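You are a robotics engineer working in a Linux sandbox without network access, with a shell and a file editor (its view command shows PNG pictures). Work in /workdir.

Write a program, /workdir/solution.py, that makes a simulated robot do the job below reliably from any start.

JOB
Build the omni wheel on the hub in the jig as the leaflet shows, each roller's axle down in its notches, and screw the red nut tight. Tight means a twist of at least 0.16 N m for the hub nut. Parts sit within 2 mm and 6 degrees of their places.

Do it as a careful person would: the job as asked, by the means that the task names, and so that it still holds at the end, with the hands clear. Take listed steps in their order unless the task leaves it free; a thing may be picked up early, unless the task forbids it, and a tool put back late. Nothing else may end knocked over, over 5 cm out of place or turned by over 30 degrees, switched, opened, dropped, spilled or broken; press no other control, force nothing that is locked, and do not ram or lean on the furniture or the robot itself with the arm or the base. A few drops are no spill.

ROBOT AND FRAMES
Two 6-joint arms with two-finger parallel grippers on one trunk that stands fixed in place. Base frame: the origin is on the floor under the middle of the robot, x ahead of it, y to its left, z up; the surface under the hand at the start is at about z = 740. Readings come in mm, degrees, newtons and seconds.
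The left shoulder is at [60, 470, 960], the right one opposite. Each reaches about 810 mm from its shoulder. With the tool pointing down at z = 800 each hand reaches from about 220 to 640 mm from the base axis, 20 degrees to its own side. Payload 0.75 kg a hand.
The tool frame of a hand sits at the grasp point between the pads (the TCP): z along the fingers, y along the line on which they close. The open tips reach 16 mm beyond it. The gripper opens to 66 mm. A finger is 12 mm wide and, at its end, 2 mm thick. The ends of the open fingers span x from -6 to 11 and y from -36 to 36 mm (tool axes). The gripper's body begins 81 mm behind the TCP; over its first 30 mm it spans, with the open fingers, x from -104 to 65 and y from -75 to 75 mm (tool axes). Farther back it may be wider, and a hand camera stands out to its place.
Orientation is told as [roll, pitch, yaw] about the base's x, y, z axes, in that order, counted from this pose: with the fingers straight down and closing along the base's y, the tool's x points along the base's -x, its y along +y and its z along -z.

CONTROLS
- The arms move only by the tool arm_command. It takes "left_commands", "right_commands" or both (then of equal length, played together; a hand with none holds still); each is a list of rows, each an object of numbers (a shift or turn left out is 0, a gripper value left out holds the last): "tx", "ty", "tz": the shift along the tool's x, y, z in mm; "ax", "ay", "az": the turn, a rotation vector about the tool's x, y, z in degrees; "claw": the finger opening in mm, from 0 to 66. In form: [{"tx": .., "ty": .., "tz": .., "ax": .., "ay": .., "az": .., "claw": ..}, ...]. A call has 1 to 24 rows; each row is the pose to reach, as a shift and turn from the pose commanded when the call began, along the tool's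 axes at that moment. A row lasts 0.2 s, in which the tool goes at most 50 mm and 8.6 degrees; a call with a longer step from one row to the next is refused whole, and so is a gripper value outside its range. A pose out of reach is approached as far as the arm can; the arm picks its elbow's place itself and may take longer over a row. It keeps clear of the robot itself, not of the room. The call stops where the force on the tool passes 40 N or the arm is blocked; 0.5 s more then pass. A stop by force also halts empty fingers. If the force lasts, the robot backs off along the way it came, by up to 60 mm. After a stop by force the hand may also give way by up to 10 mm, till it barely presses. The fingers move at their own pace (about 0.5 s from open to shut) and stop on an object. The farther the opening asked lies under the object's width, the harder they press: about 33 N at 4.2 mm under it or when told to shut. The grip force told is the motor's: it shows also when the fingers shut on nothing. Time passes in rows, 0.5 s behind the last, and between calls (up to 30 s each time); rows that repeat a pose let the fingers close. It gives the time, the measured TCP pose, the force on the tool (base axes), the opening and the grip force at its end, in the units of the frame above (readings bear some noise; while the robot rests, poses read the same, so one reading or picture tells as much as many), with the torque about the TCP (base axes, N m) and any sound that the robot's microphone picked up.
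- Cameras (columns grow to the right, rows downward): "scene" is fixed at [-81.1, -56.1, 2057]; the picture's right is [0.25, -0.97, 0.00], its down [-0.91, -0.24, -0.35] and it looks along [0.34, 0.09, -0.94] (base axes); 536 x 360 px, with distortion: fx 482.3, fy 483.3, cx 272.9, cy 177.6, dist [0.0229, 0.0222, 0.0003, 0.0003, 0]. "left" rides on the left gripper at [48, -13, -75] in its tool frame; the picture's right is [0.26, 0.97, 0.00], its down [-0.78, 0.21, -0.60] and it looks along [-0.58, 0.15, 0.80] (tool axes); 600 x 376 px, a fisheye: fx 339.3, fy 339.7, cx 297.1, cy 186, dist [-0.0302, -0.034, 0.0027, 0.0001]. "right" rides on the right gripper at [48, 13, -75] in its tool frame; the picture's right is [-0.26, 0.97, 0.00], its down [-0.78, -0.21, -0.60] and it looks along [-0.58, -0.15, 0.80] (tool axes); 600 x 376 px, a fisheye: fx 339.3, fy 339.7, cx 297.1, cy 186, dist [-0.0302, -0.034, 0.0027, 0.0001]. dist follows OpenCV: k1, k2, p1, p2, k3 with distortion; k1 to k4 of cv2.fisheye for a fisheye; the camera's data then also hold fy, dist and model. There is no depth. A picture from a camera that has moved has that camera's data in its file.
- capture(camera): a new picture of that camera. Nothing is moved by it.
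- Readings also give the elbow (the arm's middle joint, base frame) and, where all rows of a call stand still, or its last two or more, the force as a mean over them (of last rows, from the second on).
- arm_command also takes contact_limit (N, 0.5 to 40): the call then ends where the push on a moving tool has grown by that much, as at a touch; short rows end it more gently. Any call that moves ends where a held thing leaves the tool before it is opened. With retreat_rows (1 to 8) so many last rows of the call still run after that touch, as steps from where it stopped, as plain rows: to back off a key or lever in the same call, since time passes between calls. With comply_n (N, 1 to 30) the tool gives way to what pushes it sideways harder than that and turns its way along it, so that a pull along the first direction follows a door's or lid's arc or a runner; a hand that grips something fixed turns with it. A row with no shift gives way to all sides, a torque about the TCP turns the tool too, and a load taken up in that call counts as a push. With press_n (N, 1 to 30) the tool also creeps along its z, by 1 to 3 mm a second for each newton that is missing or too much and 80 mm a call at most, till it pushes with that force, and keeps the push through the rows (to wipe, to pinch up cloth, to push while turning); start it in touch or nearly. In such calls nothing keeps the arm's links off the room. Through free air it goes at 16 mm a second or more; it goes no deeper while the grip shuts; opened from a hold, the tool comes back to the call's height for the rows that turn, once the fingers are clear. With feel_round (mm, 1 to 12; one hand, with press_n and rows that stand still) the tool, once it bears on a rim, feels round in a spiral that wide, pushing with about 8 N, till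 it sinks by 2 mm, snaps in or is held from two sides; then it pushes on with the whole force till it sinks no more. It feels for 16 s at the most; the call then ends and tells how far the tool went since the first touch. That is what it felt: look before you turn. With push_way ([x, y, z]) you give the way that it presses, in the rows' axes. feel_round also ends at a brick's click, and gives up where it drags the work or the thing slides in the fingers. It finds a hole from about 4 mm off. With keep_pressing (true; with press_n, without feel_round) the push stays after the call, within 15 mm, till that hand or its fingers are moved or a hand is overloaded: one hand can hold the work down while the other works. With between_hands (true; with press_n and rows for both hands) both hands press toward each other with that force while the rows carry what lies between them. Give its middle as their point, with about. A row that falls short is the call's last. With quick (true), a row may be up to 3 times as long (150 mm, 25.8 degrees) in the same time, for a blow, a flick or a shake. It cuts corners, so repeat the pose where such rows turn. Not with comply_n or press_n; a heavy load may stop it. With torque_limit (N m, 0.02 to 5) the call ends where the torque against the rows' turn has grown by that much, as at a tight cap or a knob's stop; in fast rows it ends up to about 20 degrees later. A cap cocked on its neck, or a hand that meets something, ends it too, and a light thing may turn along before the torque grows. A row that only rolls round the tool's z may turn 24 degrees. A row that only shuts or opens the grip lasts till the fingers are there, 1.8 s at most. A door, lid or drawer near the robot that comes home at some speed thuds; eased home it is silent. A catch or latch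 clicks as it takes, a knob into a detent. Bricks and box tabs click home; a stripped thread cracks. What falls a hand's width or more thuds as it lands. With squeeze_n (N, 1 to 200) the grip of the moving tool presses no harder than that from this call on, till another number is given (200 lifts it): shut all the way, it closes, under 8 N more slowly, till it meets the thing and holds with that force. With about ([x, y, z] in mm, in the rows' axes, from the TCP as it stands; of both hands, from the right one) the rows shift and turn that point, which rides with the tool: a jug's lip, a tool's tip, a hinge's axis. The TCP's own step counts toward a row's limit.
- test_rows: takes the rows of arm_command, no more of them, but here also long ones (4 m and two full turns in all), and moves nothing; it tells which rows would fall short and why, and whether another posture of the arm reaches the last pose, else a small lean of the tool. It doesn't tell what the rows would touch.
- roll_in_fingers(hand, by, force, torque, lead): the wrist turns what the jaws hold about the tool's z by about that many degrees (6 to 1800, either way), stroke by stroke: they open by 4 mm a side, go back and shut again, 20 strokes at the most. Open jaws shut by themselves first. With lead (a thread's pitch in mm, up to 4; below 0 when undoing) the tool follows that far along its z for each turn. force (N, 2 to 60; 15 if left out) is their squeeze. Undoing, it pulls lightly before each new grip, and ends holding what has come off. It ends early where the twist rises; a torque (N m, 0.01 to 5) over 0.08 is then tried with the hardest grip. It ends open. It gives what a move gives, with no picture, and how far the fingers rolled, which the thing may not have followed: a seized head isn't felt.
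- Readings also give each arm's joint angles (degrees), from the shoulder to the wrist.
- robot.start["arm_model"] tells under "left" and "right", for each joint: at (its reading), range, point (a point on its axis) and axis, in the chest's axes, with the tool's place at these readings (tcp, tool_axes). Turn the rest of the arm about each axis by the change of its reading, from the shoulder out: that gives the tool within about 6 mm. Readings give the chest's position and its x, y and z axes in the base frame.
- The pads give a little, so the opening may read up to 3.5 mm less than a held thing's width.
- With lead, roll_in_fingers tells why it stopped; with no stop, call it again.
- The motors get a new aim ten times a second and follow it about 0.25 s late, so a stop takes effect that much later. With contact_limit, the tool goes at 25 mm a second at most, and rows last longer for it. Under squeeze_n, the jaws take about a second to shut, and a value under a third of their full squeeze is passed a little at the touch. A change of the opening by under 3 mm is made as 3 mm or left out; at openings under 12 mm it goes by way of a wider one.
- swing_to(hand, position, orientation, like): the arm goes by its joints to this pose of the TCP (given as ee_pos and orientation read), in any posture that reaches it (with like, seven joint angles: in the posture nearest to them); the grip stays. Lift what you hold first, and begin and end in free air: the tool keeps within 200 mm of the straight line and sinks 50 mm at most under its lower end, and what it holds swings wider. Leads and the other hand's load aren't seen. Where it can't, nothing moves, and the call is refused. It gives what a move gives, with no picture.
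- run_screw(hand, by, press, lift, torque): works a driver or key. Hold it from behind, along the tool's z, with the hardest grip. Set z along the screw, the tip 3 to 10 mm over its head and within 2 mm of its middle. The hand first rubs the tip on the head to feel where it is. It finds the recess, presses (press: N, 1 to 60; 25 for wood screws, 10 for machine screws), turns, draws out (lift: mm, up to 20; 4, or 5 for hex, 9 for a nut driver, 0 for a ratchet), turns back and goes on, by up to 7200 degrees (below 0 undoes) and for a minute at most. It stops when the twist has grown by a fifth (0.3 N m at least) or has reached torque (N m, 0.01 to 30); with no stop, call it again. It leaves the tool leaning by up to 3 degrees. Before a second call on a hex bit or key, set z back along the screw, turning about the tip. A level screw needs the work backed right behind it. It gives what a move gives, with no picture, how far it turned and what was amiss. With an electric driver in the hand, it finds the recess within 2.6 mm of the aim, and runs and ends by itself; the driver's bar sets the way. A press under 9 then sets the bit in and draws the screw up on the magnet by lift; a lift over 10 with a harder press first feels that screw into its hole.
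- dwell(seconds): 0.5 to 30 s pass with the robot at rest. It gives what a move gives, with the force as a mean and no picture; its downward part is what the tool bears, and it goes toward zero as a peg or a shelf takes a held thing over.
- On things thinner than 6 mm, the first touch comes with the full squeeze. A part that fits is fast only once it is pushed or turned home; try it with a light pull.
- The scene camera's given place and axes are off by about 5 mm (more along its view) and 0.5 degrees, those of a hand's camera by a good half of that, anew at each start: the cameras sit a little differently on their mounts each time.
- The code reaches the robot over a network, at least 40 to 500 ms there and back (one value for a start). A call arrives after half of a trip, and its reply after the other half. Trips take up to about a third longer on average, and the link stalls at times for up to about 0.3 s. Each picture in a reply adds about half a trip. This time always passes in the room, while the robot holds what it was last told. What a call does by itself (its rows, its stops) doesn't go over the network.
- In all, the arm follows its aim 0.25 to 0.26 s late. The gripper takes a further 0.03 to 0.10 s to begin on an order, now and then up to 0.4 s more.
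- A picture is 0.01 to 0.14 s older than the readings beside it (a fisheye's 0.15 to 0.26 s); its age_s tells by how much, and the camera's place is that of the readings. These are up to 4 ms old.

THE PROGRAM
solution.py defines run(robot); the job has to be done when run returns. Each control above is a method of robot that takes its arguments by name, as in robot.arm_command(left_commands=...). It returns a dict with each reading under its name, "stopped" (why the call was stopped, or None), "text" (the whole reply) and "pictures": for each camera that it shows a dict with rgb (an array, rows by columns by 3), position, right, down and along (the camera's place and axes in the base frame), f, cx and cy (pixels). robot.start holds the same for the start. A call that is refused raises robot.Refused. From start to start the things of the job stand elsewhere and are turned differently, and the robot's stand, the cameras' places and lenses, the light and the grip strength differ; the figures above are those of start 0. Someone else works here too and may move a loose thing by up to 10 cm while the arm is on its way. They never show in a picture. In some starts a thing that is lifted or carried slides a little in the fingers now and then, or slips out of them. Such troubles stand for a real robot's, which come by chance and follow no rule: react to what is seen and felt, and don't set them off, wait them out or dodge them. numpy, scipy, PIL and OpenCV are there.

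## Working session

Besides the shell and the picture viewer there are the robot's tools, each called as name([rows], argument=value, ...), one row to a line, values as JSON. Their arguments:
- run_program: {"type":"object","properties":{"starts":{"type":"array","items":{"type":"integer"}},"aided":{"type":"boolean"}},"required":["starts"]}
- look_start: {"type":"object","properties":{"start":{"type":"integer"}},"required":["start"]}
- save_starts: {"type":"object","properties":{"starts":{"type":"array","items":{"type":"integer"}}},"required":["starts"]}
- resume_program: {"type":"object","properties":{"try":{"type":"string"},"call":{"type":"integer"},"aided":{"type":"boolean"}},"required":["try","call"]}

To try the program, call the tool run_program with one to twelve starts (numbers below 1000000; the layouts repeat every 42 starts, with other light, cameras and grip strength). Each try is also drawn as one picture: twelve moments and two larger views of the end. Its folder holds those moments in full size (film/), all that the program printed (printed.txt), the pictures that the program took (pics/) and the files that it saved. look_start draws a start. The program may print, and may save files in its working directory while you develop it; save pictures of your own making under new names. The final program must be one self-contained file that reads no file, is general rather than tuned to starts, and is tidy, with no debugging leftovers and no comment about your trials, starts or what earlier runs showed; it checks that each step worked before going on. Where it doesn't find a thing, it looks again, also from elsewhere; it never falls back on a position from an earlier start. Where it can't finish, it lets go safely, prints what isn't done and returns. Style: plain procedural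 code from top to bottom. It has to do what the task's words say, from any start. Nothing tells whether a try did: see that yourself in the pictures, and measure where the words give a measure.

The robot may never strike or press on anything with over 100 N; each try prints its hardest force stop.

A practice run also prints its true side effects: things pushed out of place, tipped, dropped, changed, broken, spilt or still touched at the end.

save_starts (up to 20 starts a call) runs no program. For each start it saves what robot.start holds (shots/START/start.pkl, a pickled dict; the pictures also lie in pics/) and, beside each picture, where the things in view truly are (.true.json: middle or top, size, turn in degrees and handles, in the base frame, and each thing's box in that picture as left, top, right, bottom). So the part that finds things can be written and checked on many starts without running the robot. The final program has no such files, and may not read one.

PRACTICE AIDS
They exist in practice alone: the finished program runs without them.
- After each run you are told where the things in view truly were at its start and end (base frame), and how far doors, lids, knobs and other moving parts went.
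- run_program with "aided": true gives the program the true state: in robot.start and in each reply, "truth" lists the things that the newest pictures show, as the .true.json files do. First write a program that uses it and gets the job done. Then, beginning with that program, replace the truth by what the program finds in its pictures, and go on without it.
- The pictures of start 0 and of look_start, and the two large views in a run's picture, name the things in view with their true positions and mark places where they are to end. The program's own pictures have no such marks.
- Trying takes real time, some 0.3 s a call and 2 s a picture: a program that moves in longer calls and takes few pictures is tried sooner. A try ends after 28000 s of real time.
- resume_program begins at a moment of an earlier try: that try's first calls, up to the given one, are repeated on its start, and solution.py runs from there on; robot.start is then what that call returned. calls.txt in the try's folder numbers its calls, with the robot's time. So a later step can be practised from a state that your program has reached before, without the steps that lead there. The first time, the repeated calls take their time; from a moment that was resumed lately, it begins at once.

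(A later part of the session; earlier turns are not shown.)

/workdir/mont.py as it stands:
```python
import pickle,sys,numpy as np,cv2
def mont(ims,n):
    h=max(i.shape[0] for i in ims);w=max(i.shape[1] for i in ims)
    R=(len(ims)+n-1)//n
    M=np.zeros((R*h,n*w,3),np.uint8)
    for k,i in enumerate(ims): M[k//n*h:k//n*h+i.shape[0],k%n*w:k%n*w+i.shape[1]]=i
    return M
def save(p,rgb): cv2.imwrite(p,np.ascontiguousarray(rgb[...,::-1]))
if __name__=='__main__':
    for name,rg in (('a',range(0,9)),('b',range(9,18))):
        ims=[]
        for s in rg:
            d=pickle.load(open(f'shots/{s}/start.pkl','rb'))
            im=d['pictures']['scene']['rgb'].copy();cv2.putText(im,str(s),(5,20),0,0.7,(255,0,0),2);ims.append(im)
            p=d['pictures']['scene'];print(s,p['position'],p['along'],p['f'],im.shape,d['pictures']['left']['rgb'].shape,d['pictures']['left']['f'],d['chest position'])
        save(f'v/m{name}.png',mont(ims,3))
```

```bash
cd /workdir && cat src/[a-y]_*.py | diff - solution.py && echo same && wc -l solution.py && python3 -m py_compile solution.py && echo ok && diff final_053.py solution.py
```

```text
same
1880 solution.py
ok
154a155
> WHEEL_RADIUS = 63
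650c651
<         solids += [prism(circle(63, 16), FLANGE_TOP, FLANGE_TOP + 24), prism(circle(19, 12), FLANGE_TOP, STUD_TOP + 14)]
---
>         solids += [prism(circle(WHEEL_RADIUS, 16), FLANGE_TOP, FLANGE_TOP + 24), prism(circle(19, 12), FLANGE_TOP, STUD_TOP + 14)]
797c798
<     """The solids of the trunk and of all on the table; loose rollers, which can be pushed aside, count as smaller by give."""
---
>     """The solids of the trunk and of all on the table; things count as smaller by a third of give, loose rollers by all of it."""
801c802
<             shrink = (0, 0, 0, give * (thing.model is ROLLER and not thing.fitted))
---
>             shrink = (0, 0, 0, give if thing.model is ROLLER and not thing.fitted else give / 3)
919c920,923
<     """What the fingers have to keep clear of while they hold the thing at frame; for a plate, all of it but its boss."""
---
>     """What the fingers have to keep clear of while they hold the thing at frame; for a plate, all of it but its boss.
> 
>     Where a thing that is hard to get at lies, the margins give way.
>     """
921c925
<     return obstacles(hand, thing, thing.give) + own
---
>     return obstacles(hand, thing, thing.give * (frame is thing.pose)) + own
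929c933
<     solids = obstacles(hand, thing, thing.give) if job.arms[hand].held is thing else solids_around(hand, thing, frame)
---
>     solids = obstacles(hand, thing) if job.arms[hand].held is thing else solids_around(hand, thing, frame)
1370a1375,1383
> def lift_clear(hand, thing):
>     """Lifts the thing a little; one that lies under the wheel's rim is drawn out first."""
>     outward = (thing.pose - job.hub.pose)[:3, 3] * (1, 1, 0)
>     overlap = WHEEL_RADIUS + thing.model.radius + 3 - norm(outward)
>     if overlap > 0 and job.top is not job.hub and not on_wheel(thing):
>         move_straight(hand, (overlap + 2) * unit(outward) + 6 * UP)
>     move_straight(hand, 25 * UP)
> 
> 
1396,1397c1409,1410
<     arm.in_hand[1, 3] = 0
<     move_straight(hand, 25 * UP)
---
>     arm.in_hand[1, 3] = thing.give = 0
>     lift_clear(hand, thing)
1441c1454
<     thing.measured, thing.moves, thing.give = False, thing.moves + 1, 0.0
---
>     thing.measured, thing.moves = False, thing.moves + 1
1509c1522
<     """Tells whether the view shows the barrel in this seat, and steel, not the blue floor, in its notches."""
---
>     """True if the view shows the barrel in this seat and steel in its notches, False if a notch's blue floor shows, else None."""
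1511c1524
<     blockers, steel = in_the_way(roller), []
---
>     blockers, greyness = in_the_way(roller), []
1517c1530,1532
<             steel.append((colours[:, 0] > 0.7 * colours[:, 2]).any())
---
>             greyness.append((colours[:, 0] / (colours[:, 2] + 0.1)).max())
>     if min(greyness, default=1) < 0.7:
>         return False if min(greyness) < 0.45 else None
1519,1520c1534,1542
<     least_count, least_share = (8, 0.4) if steel else (20, 0.8)
<     return all(steel) and seen.count >= least_count and seen.share > least_share and norm((seen.pose - seat)[:3, 3]) < 1.3
---
>     least_count, least_share = ((20, 0.8), (8, 0.49), (8, 0.4))[len(greyness)]
>     return True if seen.count >= least_count and seen.share > least_share and norm((seen.pose - seat)[:3, 3]) < 1.3 else None
> 
> 
> def count_as_loose(roller):
>     """Notes where a roller that is not down in its seat lies."""
>     place = roller.pose[:3, 3]
>     roller.pose = shift(UP * 6) @ roller.pose
>     seek_on_wheel(*go_and_look(place, 70), roller)
1524a1547
>     roller.pose = seat
1526,1533c1549,1556
<         roller.fitted = sight_wheel(hand, view, 12) and roller_in_seat(view, roller, seat)
<         if roller.fitted:
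<             return True
<         if distance:
<             hand, view = go_and_look(seat[:3, 3], distance)
<     roller.pose = shift(UP * 6) @ seat
<     seek_on_wheel(hand, view, roller)
<     return False
---
>         verdict = roller_in_seat(view, roller, seat) if sight_wheel(hand, view, 12) else None
>         if verdict is not None or not distance:
>             break
>         hand, view = go_and_look(seat[:3, 3], distance)
>     roller.fitted = bool(verdict)
>     if not roller.fitted:
>         count_as_loose(roller)
>     return roller.fitted
1797,1801c1820,1831
<     """Looks the wheel over; tells whether all eight rollers are down in their notches."""
<     hand, view = go_and_look(job.top.pose[:3, 3], 85)
<     seen = sight_wheel(hand, view, 16)
<     for roller in [roller for roller in fitted_rollers() if not (seen and roller_in_seat(view, roller, roller.pose))]:
<         check_roller(*go_and_look(roller.pose[:3, 3], 50), roller, roller.pose)
---
>     """Looks the wheel over from both sides; tells whether all eight rollers are down in their notches."""
>     views = []
>     for hand in sorted(HANDS, key=lambda hand: job.arms[hand].parked):
>         view = go_and_look(job.top.pose[:3, 3], 85, [hand])[1]
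>         if sight_wheel(hand, view, 16):
>             views.append(view)
>     for roller in fitted_rollers():
>         verdicts = [roller_in_seat(view, roller, roller.pose) for view in views]
>         if False in verdicts:
>             count_as_loose(roller)
>         elif True not in verdicts:
>             check_roller(*go_and_look(roller.pose[:3, 3], 50), roller, roller.pose)
```

run_program(starts=[4214,4215,4216,4217,4218,4219,4245,4247,4255,4252,4262,4263])

```text
start 4214: the program ran to its end; ended at 876 s after 617 calls; force stops 0; side effects: none; picture: runs/055_start4214/film.png
truly, at the start (base frame, mm): notched plate middle [366.0, -240.0, 747.0], turned -166.0 degrees; star plate middle [531.0, -473.0, 748.0], turned -15.0 degrees; rubber roller middle [375.0, -150.0, 752.0], turned 131.0 degrees; rubber roller middle [408.0, -419.0, 752.0], turned 146.0 degrees; rubber roller middle [580.0, -238.0, 752.0], turned -159.0 degrees; rubber roller middle [486.0, -366.0, 752.0], turned 73.0 degrees; rubber roller middle [558.0, 57.0, 752.0], turned -131.0 degrees; rubber roller middle [294.0, 53.0, 752.0], turned -1.0 degrees; rubber roller middle [315.0, -52.0, 752.0], turned -168.0 degrees; hub nut middle [450.0, 57.0, 747.0], turned -177.0 degrees; wheel hub middle [490.0, -220.0, 782.0], turned -90.0 degrees; parts board middle [480.0, -45.0, 746.0], turned -90.0 degrees; leaflet middle [736.0, -136.0, 873.0], turned -87.0 degrees
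truly, at the end (base frame, mm): notched plate middle [490.0, -220.0, 779.0], turned 179.0 degrees; star plate middle [490.0, -220.0, 795.0], turned -1.0 degrees; rubber roller middle [539.0, -222.0, 784.0], turned 179.0 degrees; rubber roller middle [440.0, -219.0, 784.0], turned 179.0 degrees; rubber roller middle [455.0, -185.0, 784.0], turned -46.0 degrees; rubber roller middle [454.0, -255.0, 784.0], turned 44.0 degrees; rubber roller middle [489.0, -270.0, 784.0], turned 89.0 degrees; rubber roller middle [526.0, -186.0, 784.0], turned 44.0 degrees; rubber roller middle [524.0, -257.0, 784.0], turned -47.0 degrees; rubber roller middle [491.0, -171.0, 784.0], turned 89.0 degrees; hub nut middle [490.0, -220.0, 812.0], turned -68.0 degrees; red lead middle [443.0, -665.0, 743.0]; black lead middle [438.0, -770.0, 743.0]; red plug middle [536.0, -641.0, 746.0], turned -90.0 degrees
The wheel is built and its nut is tight.

start 4215: the program ran to its end; ended at 935 s after 687 calls; force stops 0; side effects: none; picture: runs/055_start4215/film.png
truly, at the start (base frame, mm): notched plate middle [398.0, -192.0, 747.0], turned -70.0 degrees; star plate middle [552.0, -75.0, 748.0], turned 90.0 degrees; rubber roller middle [311.0, 41.0, 752.0], turned -51.0 degrees; rubber roller middle [562.0, 151.0, 752.0], turned 72.0 degrees; rubber roller middle [495.0, 244.0, 761.0], turned 148.0 degrees; rubber roller middle [506.0, 362.0, 752.0], turned -177.0 degrees; rubber roller middle [408.0, 102.0, 752.0], turned 36.0 degrees; rubber roller middle [425.0, 376.0, 752.0], turned -175.0 degrees; rubber roller middle [632.0, 214.0, 752.0], turned 153.0 degrees; rubber roller middle [388.0, 30.0, 752.0], turned 70.0 degrees; hub nut middle [345.0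, 105.0, 747.0], turned -11.0 degrees; wheel hub middle [490.0, 80.0, 782.0], turned -90.0 degrees; parts board middle [480.0, 255.0, 746.0], turned -90.0 degrees; red lead middle [443.0, -365.0, 743.0]; red plug middle [536.0, -341.0, 746.0], turned -90.0 degrees; red plug middle [536.0, -389.0, 746.0], turned -90.0 degrees
truly, at the end (base frame, mm): notched plate middle [490.0, 80.0, 779.0], turned -2.0 degrees; star plate middle [490.0, 80.0, 795.0], turned 88.0 degrees; rubber roller middle [540.0, 78.0, 784.0], turned -2.0 degrees; rubber roller middle [526.0, 114.0, 784.0], turned 43.0 degrees; rubber roller middle [453.0, 47.0, 784.0], turned 43.0 degrees; rubber roller middle [456.0, 116.0, 784.0], turned -47.0 degrees; rubber roller middle [524.0, 44.0, 784.0], turned 133.0 degrees; rubber roller middle [441.0, 82.0, 784.0], turned 178.0 degrees; rubber roller middle [492.0, 130.0, 784.0], turned 88.0 degrees; rubber roller middle [488.0, 31.0, 784.0], turned 88.0 degrees; hub nut middle [490.0, 80.0, 812.0], turned 72.0 degrees; black lead middle [438.0, -470.0, 743.0]; red lead middle [443.0, -365.0, 743.0]
The wheel is built and its nut is tight.

start 4216: the program ran to its end; ended at 1345 s after 868 calls; force stops 0; side effects: none; picture: runs/055_start4216/film.png
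truly, at the start (base frame, mm): notched plate middle [378.0, -273.0, 747.0], turned -40.0 degrees; star plate middle [581.0, -194.0, 748.0], turned -81.0 degrees; rubber roller middle [315.0, -2.0, 752.0], turned -35.0 degrees; rubber roller middle [609.0, -4.0, 752.0], turned -26.0 degrees; rubber roller middle [609.0, -76.0, 752.0], turned -58.0 degrees; rubber roller middle [515.0, 46.0, 761.0], turned 5.0 degrees; rubber roller middle [540.0, 211.0, 752.0], turned 0.0 degrees; rubber roller middle [313.0, -63.0, 752.0], turned -13.0 degrees; rubber roller middle [381.0, -13.0, 752.0], turned -157.0 degrees; rubber roller middle [597.0, 214.0, 752.0], turned 136.0 degrees; hub nut middle [447.0, 210.0, 747.0], turned -77.0 degrees; wheel hub middle [490.0, -70.0, 782.0], turned -90.0 degrees; parts board middle [480.0, 105.0, 746.0], turned -90.0 degrees
truly, at the end (base frame, mm): notched plate middle [490.0, -70.0, 779.0], turned -91.0 degrees; star plate middle [490.0, -70.0, 795.0], turned -91.0 degrees; rubber roller middle [440.0, -69.0, 784.0], turned -1.0 degrees; rubber roller middle [524.0, -107.0, 784.0], turned 134.0 degrees; rubber roller middle [540.0, -72.0, 784.0], turned -1.0 degrees; rubber roller middle [526.0, -36.0, 784.0], turned 43.0 degrees; rubber roller middle [456.0, -34.0, 784.0], turned -46.0 degrees; rubber roller middle [489.0, -120.0, 784.0], turned -91.0 degrees; rubber roller middle [454.0, -105.0, 784.0], turned 44.0 degrees; rubber roller middle [492.0, -20.0, 784.0], turned 88.0 degrees; hub nut middle [490.0, -70.0, 812.0], turned -29.0 degrees; black lead middle [439.0, -620.0, 743.0]; red lead middle [443.0, -515.0, 743.0]; black plug middle [537.0, -596.0, 746.0], turned -90.0 degrees; red plug middle [537.0, -539.0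, 746.0], turned -90.0 degrees; black plug middle [537.0, -644.0, 746.0], turned -90.0 degrees
The wheel is built and its nut is tight.

start 4217: the program ran to its end; ended at 1323 s after 870 calls; force stops 0; side effects: none; picture: runs/055_start4217/film.png
truly, at the start (base frame, mm): notched plate middle [385.0, -229.0, 747.0], turned -22.0 degrees; star plate middle [559.0, -179.0, 748.0], turned 54.0 degrees; rubber roller middle [369.0, -59.0, 752.0], turned 14.0 degrees; rubber roller middle [322.0, -95.0, 752.0], turned 3.0 degrees; rubber roller middle [313.0, 146.0, 752.0], turned 111.0 degrees; rubber roller middle [567.0, -5.0, 752.0], turned 157.0 degrees; rubber roller middle [306.0, -14.0, 752.0], turned -94.0 degrees; rubber roller middle [358.0, 12.0, 752.0], turned -100.0 degrees; rubber roller middle [437.0, 57.0, 752.0], turned -157.0 degrees; rubber roller middle [343.0, 198.0, 752.0], turned -11.0 degrees; hub nut middle [312.0, 204.0, 747.0], turned 63.0 degrees; wheel hub middle [490.0, -20.0, 782.0], turned -90.0 degrees; parts board middle [490.0, 183.0, 746.0], turned -101.0 degrees
truly, at the end (base frame, mm): notched plate middle [490.0, -20.0, 779.0], turned -91.0 degrees; star plate middle [490.0, -20.0, 795.0], turned 88.0 degrees; rubber roller middle [454.0, -55.0, 784.0], turned -136.0 degrees; rubber roller middle [489.0, -70.0, 784.0], turned -91.0 degrees; rubber roller middle [525.0, 15.0, 784.0], turned -136.0 degrees; rubber roller middle [491.0, 30.0, 784.0], turned -91.0 degrees; rubber roller middle [539.0, -21.0, 784.0], turned 179.0 degrees; rubber roller middle [524.0, -56.0, 784.0], turned -46.0 degrees; rubber roller middle [440.0, -18.0, 784.0], turned 179.0 degrees; rubber roller middle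 [456.0, 16.0, 784.0], turned 133.0 degrees; hub nut middle [490.0, -20.0, 812.0], turned 155.0 degrees; black lead middle [438.0, -570.0, 743.0]; red lead middle [443.0, -465.0, 743.0]; black plug middle [537.0, -594.0, 746.0], turned -90.0 degrees; black plug middle [537.0, -546.0, 746.0], turned -90.0 degrees
The wheel is built and its nut is tight.

start 4218: the program ran to its end; ended at 1094 s after 662 calls; force stops 0; side effects: none; picture: runs/055_start4218/film.png
truly, at the start (base frame, mm): notched plate middle [262.0, -247.0, 747.0], turned 108.0 degrees; star plate middle [437.0, -224.0, 748.0], turned 27.0 degrees; rubber roller middle [427.0, 96.0, 752.0], turned -115.0 degrees; rubber roller middle [469.0, -44.0, 752.0], turned -150.0 degrees; rubber roller middle [406.0, -57.0, 752.0], turned -143.0 degrees; rubber roller middle [271.0, 296.0, 752.0], turned -119.0 degrees; rubber roller middle [297.0, 53.0, 752.0], turned -72.0 degrees; rubber roller middle [303.0, 106.0, 752.0], turned -109.0 degrees; rubber roller middle [330.0, 171.0, 761.0], turned -21.0 degrees; rubber roller middle [521.0, 177.0, 755.0], turned -115.0 degrees; hub nut middle [344.0, -108.0, 747.0], turned 145.0 degrees; wheel hub middle [390.0, 30.0, 782.0], turned -90.0 degrees; parts board middle [380.0, 205.0, 746.0], turned -90.0 degrees; leaflet middle [685.0, 56.0, 873.0], turned -99.0 degrees; red plug middle [436.0, -391.0, 746.0], turned -90.0 degrees; red lead middle [343.0, -415.0, 743.0]
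truly, at the end (base frame, mm): notched plate middle [390.0, 30.0, 779.0], turned -2.0 degrees; star plate middle [390.0, 30.0, 795.0], turned 88.0 degrees; rubber roller middle [356.0, 66.0, 784.0], turned -47.0 degrees; rubber roller middle [388.0, -20.0, 784.0], turned 88.0 degrees; rubber roller middle [341.0, 32.0, 784.0], turned 178.0 degrees; rubber roller middle [391.0, 80.0, 784.0], turned -92.0 degrees; rubber roller middle [354.0, -4.0, 784.0], turned -137.0 degrees; rubber roller middle [427.0, 64.0, 784.0], turned -137.0 degrees; rubber roller middle [424.0, -6.0, 784.0], turned 133.0 degrees; rubber roller middle [440.0, 28.0, 784.0], turned 178.0 degrees; hub nut middle [390.0, 30.0, 812.0], turned 172.0 degrees; black lead middle [338.0, -520.0, 743.0]; red lead middle [343.0, -415.0, 743.0]; black plug middle [437.0, -544.0, 746.0], turned -90.0 degrees; black plug middle [437.0, -496.0, 746.0], turned -90.0 degrees; red plug middle [436.0, -439.0, 746.0], turned -90.0 degrees
The wheel is built and its nut is tight.

start 4219: the program ran to its end; ended at 1147 s after 719 calls; force stops 0; side effects: none; picture: runs/055_start4219/film.png
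truly, at the start (base frame, mm): notched plate middle [318.0, -191.0, 747.0], turned -96.0 degrees; star plate middle [474.0, -242.0, 748.0], turned -87.0 degrees; rubber roller middle [390.0, 249.0, 752.0], turned -90.0 degrees; rubber roller middle [510.0, -63.0, 752.0], turned -36.0 degrees; rubber roller middle [300.0, 214.0, 761.0], turned -18.0 degrees; rubber roller middle [342.0, 120.0, 761.0], turned -141.0 degrees; rubber roller middle [317.0, -11.0, 752.0], turned 89.0 degrees; rubber roller middle [514.0, 123.0, 752.0], turned -158.0 degrees; rubber roller middle [449.0, 83.0, 761.0], turned 82.0 degrees; rubber roller middle [515.0, 258.0, 752.0], turned -159.0 degrees; hub nut middle [373.0, -335.0, 747.0], turned -82.0 degrees; parts board middle [337.0, 150.0, 746.0], turned -93.0 degrees; wheel hub middle [390.0, -20.0, 782.0], turned -90.0 degrees; leaflet middle [688.0, 4.0, 873.0], turned -99.0 degrees; red plug middle [436.0, -441.0, 746.0], turned -90.0 degrees; red lead middle [343.0, -465.0, 743.0]
truly, at the end (base frame, mm): notched plate middle [390.0, -20.0, 779.0], turned -90.0 degrees; star plate middle [390.0, -20.0, 795.0], turned -89.0 degrees; rubber roller middle [390.0, 30.0, 784.0], turned -90.0 degrees; rubber roller middle [440.0, -19.0, 784.0], turned 0.0 degrees; rubber roller middle [391.0, -70.0, 784.0], turned -90.0 degrees; rubber roller middle [426.0, -55.0, 784.0], turned 135.0 degrees; rubber roller middle [355.0, 15.0, 784.0], turned 135.0 degrees; rubber roller middle [425.0, 15.0, 784.0], turned -135.0 degrees; rubber roller middle [341.0, -21.0, 784.0], turned 0.0 degrees; rubber roller middle [355.0, -55.0, 784.0], turned -134.0 degrees; hub nut middle [390.0, -20.0, 812.0], turned 74.0 degrees; black lead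 middle [338.0, -570.0, 743.0]; red lead middle [343.0, -465.0, 743.0]; black plug middle [437.0, -594.0, 746.0], turned -90.0 degrees; black plug middle [437.0, -546.0, 746.0], turned -90.0 degrees; red plug middle [436.0, -489.0, 746.0], turned -90.0 degrees
The wheel is built and its nut is tight.

start 4245: the program ran to its end; ended at 1112 s after 789 calls; force stops 0; side effects: none; picture: runs/055_start4245/film.png
truly, at the start (base frame, mm): notched plate middle [537.0, -219.0, 747.0], turned -158.0 degrees; star plate middle [353.0, -3.0, 748.0], turned -3.0 degrees; rubber roller middle [524.0, 98.0, 752.0], turned -66.0 degrees; rubber roller middle [317.0, 151.0, 752.0], turned -46.0 degrees; rubber roller middle [614.0, 66.0, 752.0], turned 163.0 degrees; rubber roller middle [494.0, 221.0, 761.0], turned -27.0 degrees; rubber roller middle [355.0, 90.0, 752.0], turned 179.0 degrees; rubber roller middle [632.0, 303.0, 752.0], turned -15.0 degrees; rubber roller middle [504.0, -115.0, 752.0], turned -77.0 degrees; rubber roller middle [388.0, 223.0, 761.0], turned -178.0 degrees; hub nut middle [458.0, 315.0, 747.0], turned 135.0 degrees; wheel hub middle [490.0, 30.0, 782.0], turned -90.0 degrees; parts board middle [492.0, 201.0, 746.0], turned -91.0 degrees; red lead middle [443.0, -415.0, 743.0]
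truly, at the end (base frame, mm): notched plate middle [490.0, 30.0, 779.0], turned -90.0 degrees; star plate middle [490.0, 31.0, 795.0], turned 0.0 degrees; rubber roller middle [490.0, 80.0, 784.0], turned -90.0 degrees; rubber roller middle [440.0, 30.0, 784.0], turned 180.0 degrees; rubber roller middle [455.0, -5.0, 784.0], turned -135.0 degrees; rubber roller middle [525.0, -4.0, 784.0], turned -45.0 degrees; rubber roller middle [525.0, 65.0, 784.0], turned -135.0 degrees; rubber roller middle [455.0, 66.0, 784.0], turned -45.0 degrees; rubber roller middle [490.0, -19.0, 784.0], turned -90.0 degrees; rubber roller middle [539.0, 31.0, 784.0], turned 180.0 degrees; hub nut middle [490.0, 30.0, 812.0], turned -126.0 degrees; black lead middle [438.0, -520.0, 743.0]; red lead middle [443.0, -415.0, 743.0]; black plug middle [537.0, -544.0, 746.0], turned -90.0 degrees
The wheel is built and its nut is tight.

start 4247: the program ran to its end; ended at 1286 s after 780 calls; force stops 0; side effects: none; picture: runs/055_start4247/film.png
truly, at the start (base frame, mm): notched plate middle [395.0, -292.0, 747.0], turned 60.0 degrees; star plate middle [572.0, -269.0, 748.0], turned -179.0 degrees; rubber roller middle [535.0, -128.0, 752.0], turned 87.0 degrees; rubber roller middle [412.0, -146.0, 752.0], turned 158.0 degrees; rubber roller middle [564.0, 99.0, 761.0], turned 125.0 degrees; rubber roller middle [411.0, -45.0, 752.0], turned 84.0 degrees; rubber roller middle [383.0, 264.0, 752.0], turned -150.0 degrees; rubber roller middle [323.0, 144.0, 752.0], turned -159.0 degrees; rubber roller middle [505.0, 73.0, 761.0], turned 15.0 degrees; rubber roller middle [686.0, 262.0, 752.0], turned -85.0 degrees; hub nut middle [305.0, -131.0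, 747.0], turned -70.0 degrees; wheel hub middle [490.0, -20.0, 782.0], turned -90.0 degrees; red lead middle [443.0, -465.0, 743.0]; red plug middle [537.0, -441.0, 746.0], turned -90.0 degrees; parts board middle [494.0, 128.0, 746.0], turned -81.0 degrees; red plug middle [537.0, -489.0, 746.0], turned -90.0 degrees
truly, at the end (base frame, mm): notched plate middle [490.0, -20.0, 779.0], turned -1.0 degrees; star plate middle [490.0, -20.0, 795.0], turned 179.0 degrees; rubber roller middle [440.0, -19.0, 784.0], turned 179.0 degrees; rubber roller middle [489.0, -70.0, 784.0], turned 89.0 degrees; rubber roller middle [525.0, 15.0, 784.0], turned 44.0 degrees; rubber roller middle [454.0, -54.0, 784.0], turned 44.0 degrees; rubber roller middle [456.0, 16.0, 784.0], turned 135.0 degrees; rubber roller middle [540.0, -21.0, 784.0], turned 179.0 degrees; rubber roller middle [490.0, 30.0, 784.0], turned 89.0 degrees; rubber roller middle [524.0, -56.0, 784.0], turned 134.0 degrees; hub nut middle [490.0, -20.0, 812.0], turned -107.0 degrees; black lead middle [439.0, -570.0, 743.0]; red lead middle [443.0, -465.0, 743.0]
The wheel is built and its nut is tight.

start 4255: the program ran to its end; ended at 1336 s after 926 calls; force stops 0; side effects: none; picture: runs/055_start4255/film.png
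truly, at the start (base frame, mm): notched plate middle [439.0, -192.0, 747.0], turned 169.0 degrees; star plate middle [599.0, -180.0, 748.0], turned 177.0 degrees; rubber roller middle [501.0, 358.0, 752.0], turned 164.0 degrees; rubber roller middle [581.0, -11.0, 752.0], turned -114.0 degrees; rubber roller middle [632.0, 174.0, 752.0], turned -171.0 degrees; rubber roller middle [351.0, 303.0, 752.0], turned 172.0 degrees; rubber roller middle [426.0, 9.0, 752.0], turned 116.0 degrees; rubber roller middle [446.0, 126.0, 752.0], turned 49.0 degrees; rubber roller middle [571.0, 222.0, 761.0], turned 93.0 degrees; rubber roller middle [644.0, 53.0, 752.0], turned 166.0 degrees; hub nut middle [419.0, 365.0, 747.0], turned -169.0 degrees; wheel hub middle [540.0, 80.0, 782.0], turned -90.0 degrees; parts board middle [530.0, 255.0, 746.0], turned -90.0 degrees; red lead middle [493.0, -365.0, 743.0]; red plug middle [586.0, -341.0, 746.0], turned -90.0 degrees
truly, at the end (base frame, mm): notched plate middle [540.0, 80.0, 779.0], turned 179.0 degrees; star plate middle [540.0, 80.0, 795.0], turned 179.0 degrees; rubber roller middle [505.0, 116.0, 784.0], turned 134.0 degrees; rubber roller middle [538.0, 30.0, 784.0], turned 89.0 degrees; rubber roller middle [590.0, 79.0, 784.0], turned 179.0 degrees; rubber roller middle [504.0, 46.0, 784.0], turned -136.0 degrees; rubber roller middle [576.0, 114.0, 784.0], turned 44.0 degrees; rubber roller middle [575.0, 45.0, 784.0], turned -46.0 degrees; rubber roller middle [490.0, 82.0, 784.0], turned -1.0 degrees; rubber roller middle [542.0, 130.0, 784.0], turned 89.0 degrees; hub nut middle [540.0, 80.0, 812.0], turned 145.0 degrees; black lead middle [488.0, -470.0, 743.0]
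The wheel is built and its nut is tight.

start 4252: the program ran to its end; ended at 919 s after 611 calls; force stops 0; side effects: none; picture: runs/055_start4252/film.png
truly, at the start (base frame, mm): notched plate middle [503.0, -153.0, 747.0], turned 147.0 degrees; star plate middle [357.0, 114.0, 748.0], turned 3.0 degrees; rubber roller middle [533.0, 419.0, 752.0], turned 165.0 degrees; rubber roller middle [615.0, 417.0, 752.0], turned 93.0 degrees; rubber roller middle [481.0, 14.0, 752.0], turned 4.0 degrees; rubber roller middle [458.0, 421.0, 752.0], turned -93.0 degrees; rubber roller middle [468.0, 370.0, 761.0], turned -19.0 degrees; rubber roller middle [361.0, 353.0, 752.0], turned -156.0 degrees; rubber roller middle [442.0, 214.0, 752.0], turned -6.0 degrees; rubber roller middle [570.0, 115.0, 752.0], turned 61.0 degrees; hub nut middle [578.0, 171.0, 747.0], turned -141.0 degrees; parts board middle [512.0, 313.0, 746.0], turned -92.0 degrees; wheel hub middle [490.0, 130.0, 782.0], turned -90.0 degrees; red lead middle [443.0, -315.0, 743.0]; red plug middle [536.0, -339.0, 746.0], turned -90.0 degrees
truly, at the end (base frame, mm): notched plate middle [490.0, 130.0, 779.0], turned -179.0 degrees; star plate middle [490.0, 130.0, 795.0], turned 1.0 degrees; rubber roller middle [440.0, 130.0, 784.0], turned 0.0 degrees; rubber roller middle [490.0, 80.0, 784.0], turned 90.0 degrees; rubber roller middle [455.0, 94.0, 784.0], turned 46.0 degrees; rubber roller middle [525.0, 95.0, 784.0], turned 136.0 degrees; rubber roller middle [489.0, 180.0, 784.0], turned 91.0 degrees; rubber roller middle [454.0, 165.0, 784.0], turned -45.0 degrees; rubber roller middle [524.0, 166.0, 784.0], turned 46.0 degrees; rubber roller middle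 [539.0, 131.0, 784.0], turned 1.0 degrees; hub nut middle [490.0, 130.0, 812.0], turned -101.0 degrees; black lead middle [438.0, -420.0, 743.0]
The wheel is built and its nut is tight.

start 4262: the program ran to its end; ended at 1655 s after 1028 calls; force stops 0; side effects: none; picture: runs/055_start4262/film.png
truly, at the start (base frame, mm): notched plate middle [471.0, -266.0, 747.0], turned -13.0 degrees; star plate middle [361.0, -72.0, 748.0], turned -178.0 degrees; rubber roller middle [312.0, 258.0, 752.0], turned 140.0 degrees; rubber roller middle [510.0, 50.0, 752.0], turned 28.0 degrees; rubber roller middle [681.0, 190.0, 752.0], turned 164.0 degrees; rubber roller middle [574.0, -59.0, 752.0], turned -122.0 degrees; rubber roller middle [572.0, -160.0, 752.0], turned 112.0 degrees; rubber roller middle [555.0, 111.0, 761.0], turned 59.0 degrees; rubber roller middle [354.0, 141.0, 761.0], turned -154.0 degrees; rubber roller middle [553.0, 258.0, 752.0], turned 150.0 degrees; hub nut middle [488.0, -131.0, 747.0], turned -14.0 degrees; wheel hub middle [490.0, -20.0, 782.0], turned -90.0 degrees; red lead middle [443.0, -465.0, 743.0]; parts board middle [480.0, 155.0, 746.0], turned -90.0 degrees; leaflet middle [763.0, -103.0, 873.0], turned -79.0 degrees; red plug middle [537.0, -489.0, 746.0], turned -90.0 degrees
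truly, at the end (base frame, mm): notched plate middle [490.0, -20.0, 779.0], turned 89.0 degrees; star plate middle [490.0, -20.0, 795.0], turned -1.0 degrees; rubber roller middle [526.0, 14.0, 784.0], turned 44.0 degrees; rubber roller middle [492.0, 29.0, 784.0], turned 89.0 degrees; rubber roller middle [524.0, -57.0, 784.0], turned 134.0 degrees; rubber roller middle [454.0, -55.0, 784.0], turned -136.0 degrees; rubber roller middle [440.0, -19.0, 784.0], turned 178.0 degrees; rubber roller middle [456.0, 16.0, 784.0], turned -46.0 degrees; rubber roller middle [489.0, -70.0, 784.0], turned 88.0 degrees; rubber roller middle [540.0, -22.0, 784.0], turned 179.0 degrees; hub nut middle [490.0, -20.0, 812.0], turned 9.0 degrees; black lead middle [439.0, -570.0, 743.0]; red lead middle [443.0, -465.0, 743.0]; black plug middle [537.0, -594.0, 746.0], turned -90.0 degrees; black plug middle [537.0, -546.0, 746.0], turned -90.0 degrees
The wheel is built and its nut is tight.

start 4263: the program ran to its end; ended at 889 s after 675 calls; force stops 0; side effects: none; picture: runs/055_start4263/film.png
truly, at the start (base frame, mm): notched plate middle [340.0, -233.0, 747.0], turned -52.0 degrees; star plate middle [526.0, -232.0, 748.0], turned -89.0 degrees; rubber roller middle [414.0, 112.0, 752.0], turned -86.0 degrees; rubber roller middle [579.0, 223.0, 752.0], turned -92.0 degrees; rubber roller middle [574.0, 112.0, 752.0], turned -124.0 degrees; rubber roller middle [254.0, 201.0, 752.0], turned -171.0 degrees; rubber roller middle [321.0, 331.0, 752.0], turned -84.0 degrees; rubber roller middle [531.0, -28.0, 752.0], turned -80.0 degrees; rubber roller middle [452.0, 300.0, 752.0], turned -70.0 degrees; rubber roller middle [512.0,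 108.0, 752.0], turned 164.0 degrees; hub nut middle [315.0, 41.0, 747.0], turned 20.0 degrees; wheel hub middle [440.0, 30.0, 782.0], turned -90.0 degrees; parts board middle [418.0, 216.0, 746.0], turned -91.0 degrees; red lead middle [393.0, -415.0, 743.0]; red plug middle [486.0, -391.0, 746.0], turned -90.0 degrees; leaflet middle [745.0, 15.0, 873.0], turned -81.0 degrees
truly, at the end (base frame, mm): notched plate middle [440.0, 30.0, 779.0], turned -93.0 degrees; star plate middle [440.0, 30.0, 795.0], turned -92.0 degrees; rubber roller middle [477.0, 63.0, 784.0], turned -138.0 degrees; rubber roller middle [403.0, -3.0, 784.0], turned -138.0 degrees; rubber roller middle [490.0, 27.0, 784.0], turned 177.0 degrees; rubber roller middle [390.0, 33.0, 784.0], turned 177.0 degrees; rubber roller middle [437.0, -20.0, 784.0], turned 87.0 degrees; rubber roller middle [474.0, -6.0, 784.0], turned -48.0 degrees; rubber roller middle [443.0, 80.0, 784.0], turned -93.0 degrees; rubber roller middle [407.0, 67.0, 784.0], turned 132.0 degrees; hub nut middle [440.0, 30.0, 812.0], turned 86.0 degrees; black lead middle [388.0, -520.0, 743.0]; red lead middle [393.0, -415.0, 743.0]
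The wheel is built and its nut is tight.
```

```bash
cd /workdir && cp solution.py final_055.py && cp -r src src_055 && for d in runs/055_*; do echo "== $d: $(cat $d/printed.txt | tr '\n' '|')  swing_to calls: $(grep -n swing_to $d/calls.txt | cut -d: -f2 | awk '{print $1}' | tr '\n' ' ')"; done; tail -30 runs/055_start4214/calls.txt | cut -c1-200; cat e73.py; ls runs/055_start4214
```

```text
== runs/055_start4214: The wheel is built and its nut is tight.|  swing_to calls: 1 2 3 4 5 6 598 610 
== runs/055_start4215: The wheel is built and its nut is tight.|  swing_to calls: 1 2 3 4 5 6 669 681 
== runs/055_start4216: The wheel is built and its nut is tight.|  swing_to calls: 1 2 3 4 5 6 94 850 862 
== runs/055_start4217: The wheel is built and its nut is tight.|  swing_to calls: 1 2 3 4 5 6 785 807 830 853 864 
== runs/055_start4218: The wheel is built and its nut is tight.|  swing_to calls: 1 2 3 4 5 6 46 644 656 
== runs/055_start4219: The wheel is built and its nut is tight.|  swing_to calls: 1 2 3 4 5 6 701 713 
== runs/055_start4245: The wheel is built and its nut is tight.|  swing_to calls: 1 2 3 4 5 6 467 770 783 
== runs/055_start4247: The wheel is built and its nut is tight.|  swing_to calls: 1 2 3 4 5 6 762 774 
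== runs/055_start4252: The wheel is built and its nut is tight.|  swing_to calls: 1 2 3 4 5 6 593 605 
== runs/055_start4255: The wheel is built and its nut is tight.|  swing_to calls: 1 2 3 4 5 6 910 920 
== runs/055_start4262: The wheel is built and its nut is tight.|  swing_to calls: 1 2 3 4 5 6 1009 1022 
== runs/055_start4263: The wheel is built and its nut is tight.|  swing_to calls: 1 2 3 4 5 6 657 669 
588 835.3 s arm_command
589 835.4 s capture
590 836.4 s arm_command
591 837.2 s arm_command
592 838.0 s arm_command
593 838.8 s arm_command
594 839.5 s arm_command
595 840.3 s arm_command
596 841.8 s arm_command
597 843.5 s arm_command
598 844.3 s swing_to
599 846.1 s arm_command
600 847.5 s arm_command
601 849.6 s arm_command
602 849.6 s capture
603 850.7 s arm_command
604 851.5 s arm_command
605 852.3 s arm_command
606 853.1 s arm_command
607 853.9 s arm_command
608 855.5 s arm_command
609 857.0 s arm_command
610 857.8 s swing_to
611 859.2 s arm_command
612 860.6 s arm_command
613 863.0 s arm_command
614 863.0 s capture
615 868.9 s arm_command
616 874.3 s arm_command
617 875.6 s arm_command
# montage of pictures round given calls of a final-build run
import sys,glob,cv2,numpy as np
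from mont import mont,save
ims=[]
for spec in sys.argv[1:]:
    run,call,a,b=spec.split(':');call=int(call);d=glob.glob('runs/'+run)[0]
    caps=[int(l.split()[0]) for l in open(d+'/calls.txt') if 'capture' in l]
    pics=sorted((p for p in glob.glob(d+'/pics/*.png') if '/000_' not in p),key=lambda p:int(p.split('/')[-1].split('_')[0]))
    k=np.searchsorted(caps,call)
    for i in range(k-int(a),k+int(b)):
        im=cv2.resize(cv2.imread(pics[i])[...,::-1],(400,250),interpolation=cv2.INTER_AREA);im=((im/255.)**.7*255).astype(np.uint8)
        cv2.putText(im,'%s #%d'%(d[-4:],caps[i]),(5,240),0,.6,(255,255,0),2);ims.append(im)
save('v/a.png',mont(ims,4))
calls.txt
film
film.png
pics
printed.txt
solution.py
```

View /workdir/runs/055_start4262/film.png

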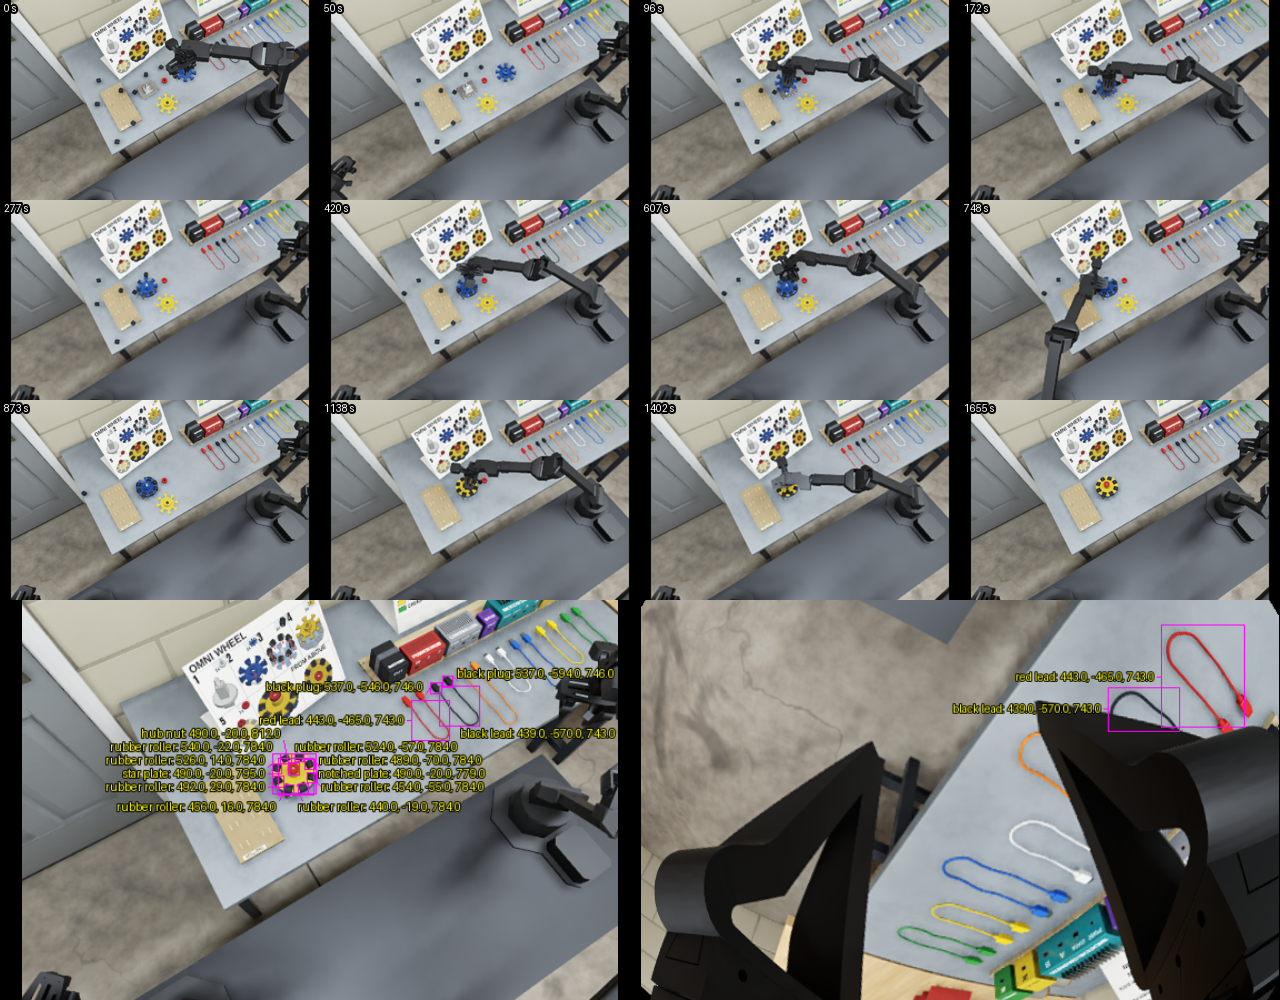

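```bash
cd /workdir && python3 e73.py '055_start4216:94:2:2' '055_start4218:46:2:2' '055_start4245:467:2:2' '055_start4217:785:2:2' '055_start4217:807:1:1' '055_start4217:830:1:1' && cp v/a.png v/stops055.png && cat > e90.py <<'E'
import glob,cv2,numpy as np
from mont import mont,save
ims=[]
for d in sorted(glob.glob('runs/055_*')):
    pics=sorted((p for p in glob.glob(d+'/pics/*.png') if '/000_' not in p and 'scene' not in p),key=lambda p:int(p.split('/')[-1].split('_')[0]))
    im=cv2.resize(cv2.imread(pics[-1])[...,::-1],(400,250),interpolation=cv2.INTER_AREA);im=((im/255.)**.7*255).astype(np.uint8)
    cv2.putText(im,d[-4:],(5,240),0,.6,(255,255,0),2);ims.append(im)
save('v/end055.png',mont(ims,4))
E
python3 e90.py; grep -n "def screw_nut" -A60 solution.py | head -120
```

```text
1723:def screw_nut(nut, seat):
1724-    """Screws the nut down on its seat until the twist stops two strokes in a row; tells whether it stayed on the stud.
1725-
1726-    Near the seat the strokes are short, so that fingers that slip on the tight nut stay on it.
1727-    """
1728-    stops, strokes_at_seat = [], 0
1729-    for _ in range(60):
1730-        options = {hand: stroke_options(hand, nut.pose, NUT.grasps) for hand in HANDS}
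1731-        hand = min(HANDS, key=lambda hand: options[hand].costs.min() + job.arms[hand].parked)
1732-        arm, stroke = job.arms[hand], inv(nut.pose) @ options[hand].tools[options[hand].costs.argmin()]
1733-        use(hand)
1734-        arm.turn, arm.offset = arm.at_wheel
1735-        for height in (18, 35, None):
1736-            if not height:
1737-                return False
1738-            travel(hand, shift(UP * height) @ nut.pose @ stroke[0], 50)
1739-            if sight_nut(hand, nut, seat):
1740-                break
1741-        gap = max((nut.pose - seat)[2, 3], 0)
1742-        if gap < 1 and (stops[-2:] == [True] * 2 or strokes_at_seat > 9 and any(stops[-5:])):
1743-            return True
1744-        if stops[-5:] == [True] * 5 or strokes_at_seat > 14:
1745-            break
1746-        stroke = nut.pose @ stroke[:int((90 + 240 * gap / PITCH * (True not in stops[-3:])) / STROKE_STEP)]
1747-        if abs(glide(hand, placed(stroke[0], TIPS), -UP, 0.5, stride=4)) < 3:
1748-            stops.append(turn_nut(hand, stroke))
1749-            strokes_at_seat += gap < 1
1750-        release_nut(hand)
1751-    raise Trouble("the nut would not screw down tight")
1752-
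1753-
1754-# ------------------------------------------------------------------ the job
1755-
1756-def prepare(robot):
1757-    job.robot, job.things, job.fixtures, job.letdowns = robot, [], [], []
1758-    job.arms = {hand: SimpleNamespace(turn=np.eye(3), offset=np.zeros(3), sway=0, parked=True, held=None) for hand in HANDS}
1759-    note_readings(robot.start)
1760-    for hand, arm in job.arms.items():
1761-        arm.told_mount = arm.mount = inv(arm.reading) @ camera_pose(robot.start["pictures"][hand])
1762-        arm.berth = park_pose(hand, robot.start["pictures"]["scene"]["position"])
1763-    for hand in HANDS:
1764-        swing_aside(hand)
1765-    find_hub()
1766-    survey()
1767-
1768-
1769-def pockets(plate):
1770-    return plate.pose @ spin("z", np.arange(0, 360, 45)) @ shift(SEAT)
1771-
1772-
1773-def pick_cost(roller):
1774-    return min(easiest_picks(hand, roller).costs.min() for hand in HANDS)
1775-
1776-
1777-def behind_hub(roller):
1778-    place = roller.pose[:3, 3]
1779-    return norm(place - job.hub.pose[:3, 3]) < 170 and min(norm((place - SHOULDERS[hand])[:2]) for hand in HANDS) > 645
1780-
1781-
1782-def fetch_from_behind_hub():
1783-    """Moves the rollers that the wheel is going to put out of reach to better places, the easiest first."""
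```

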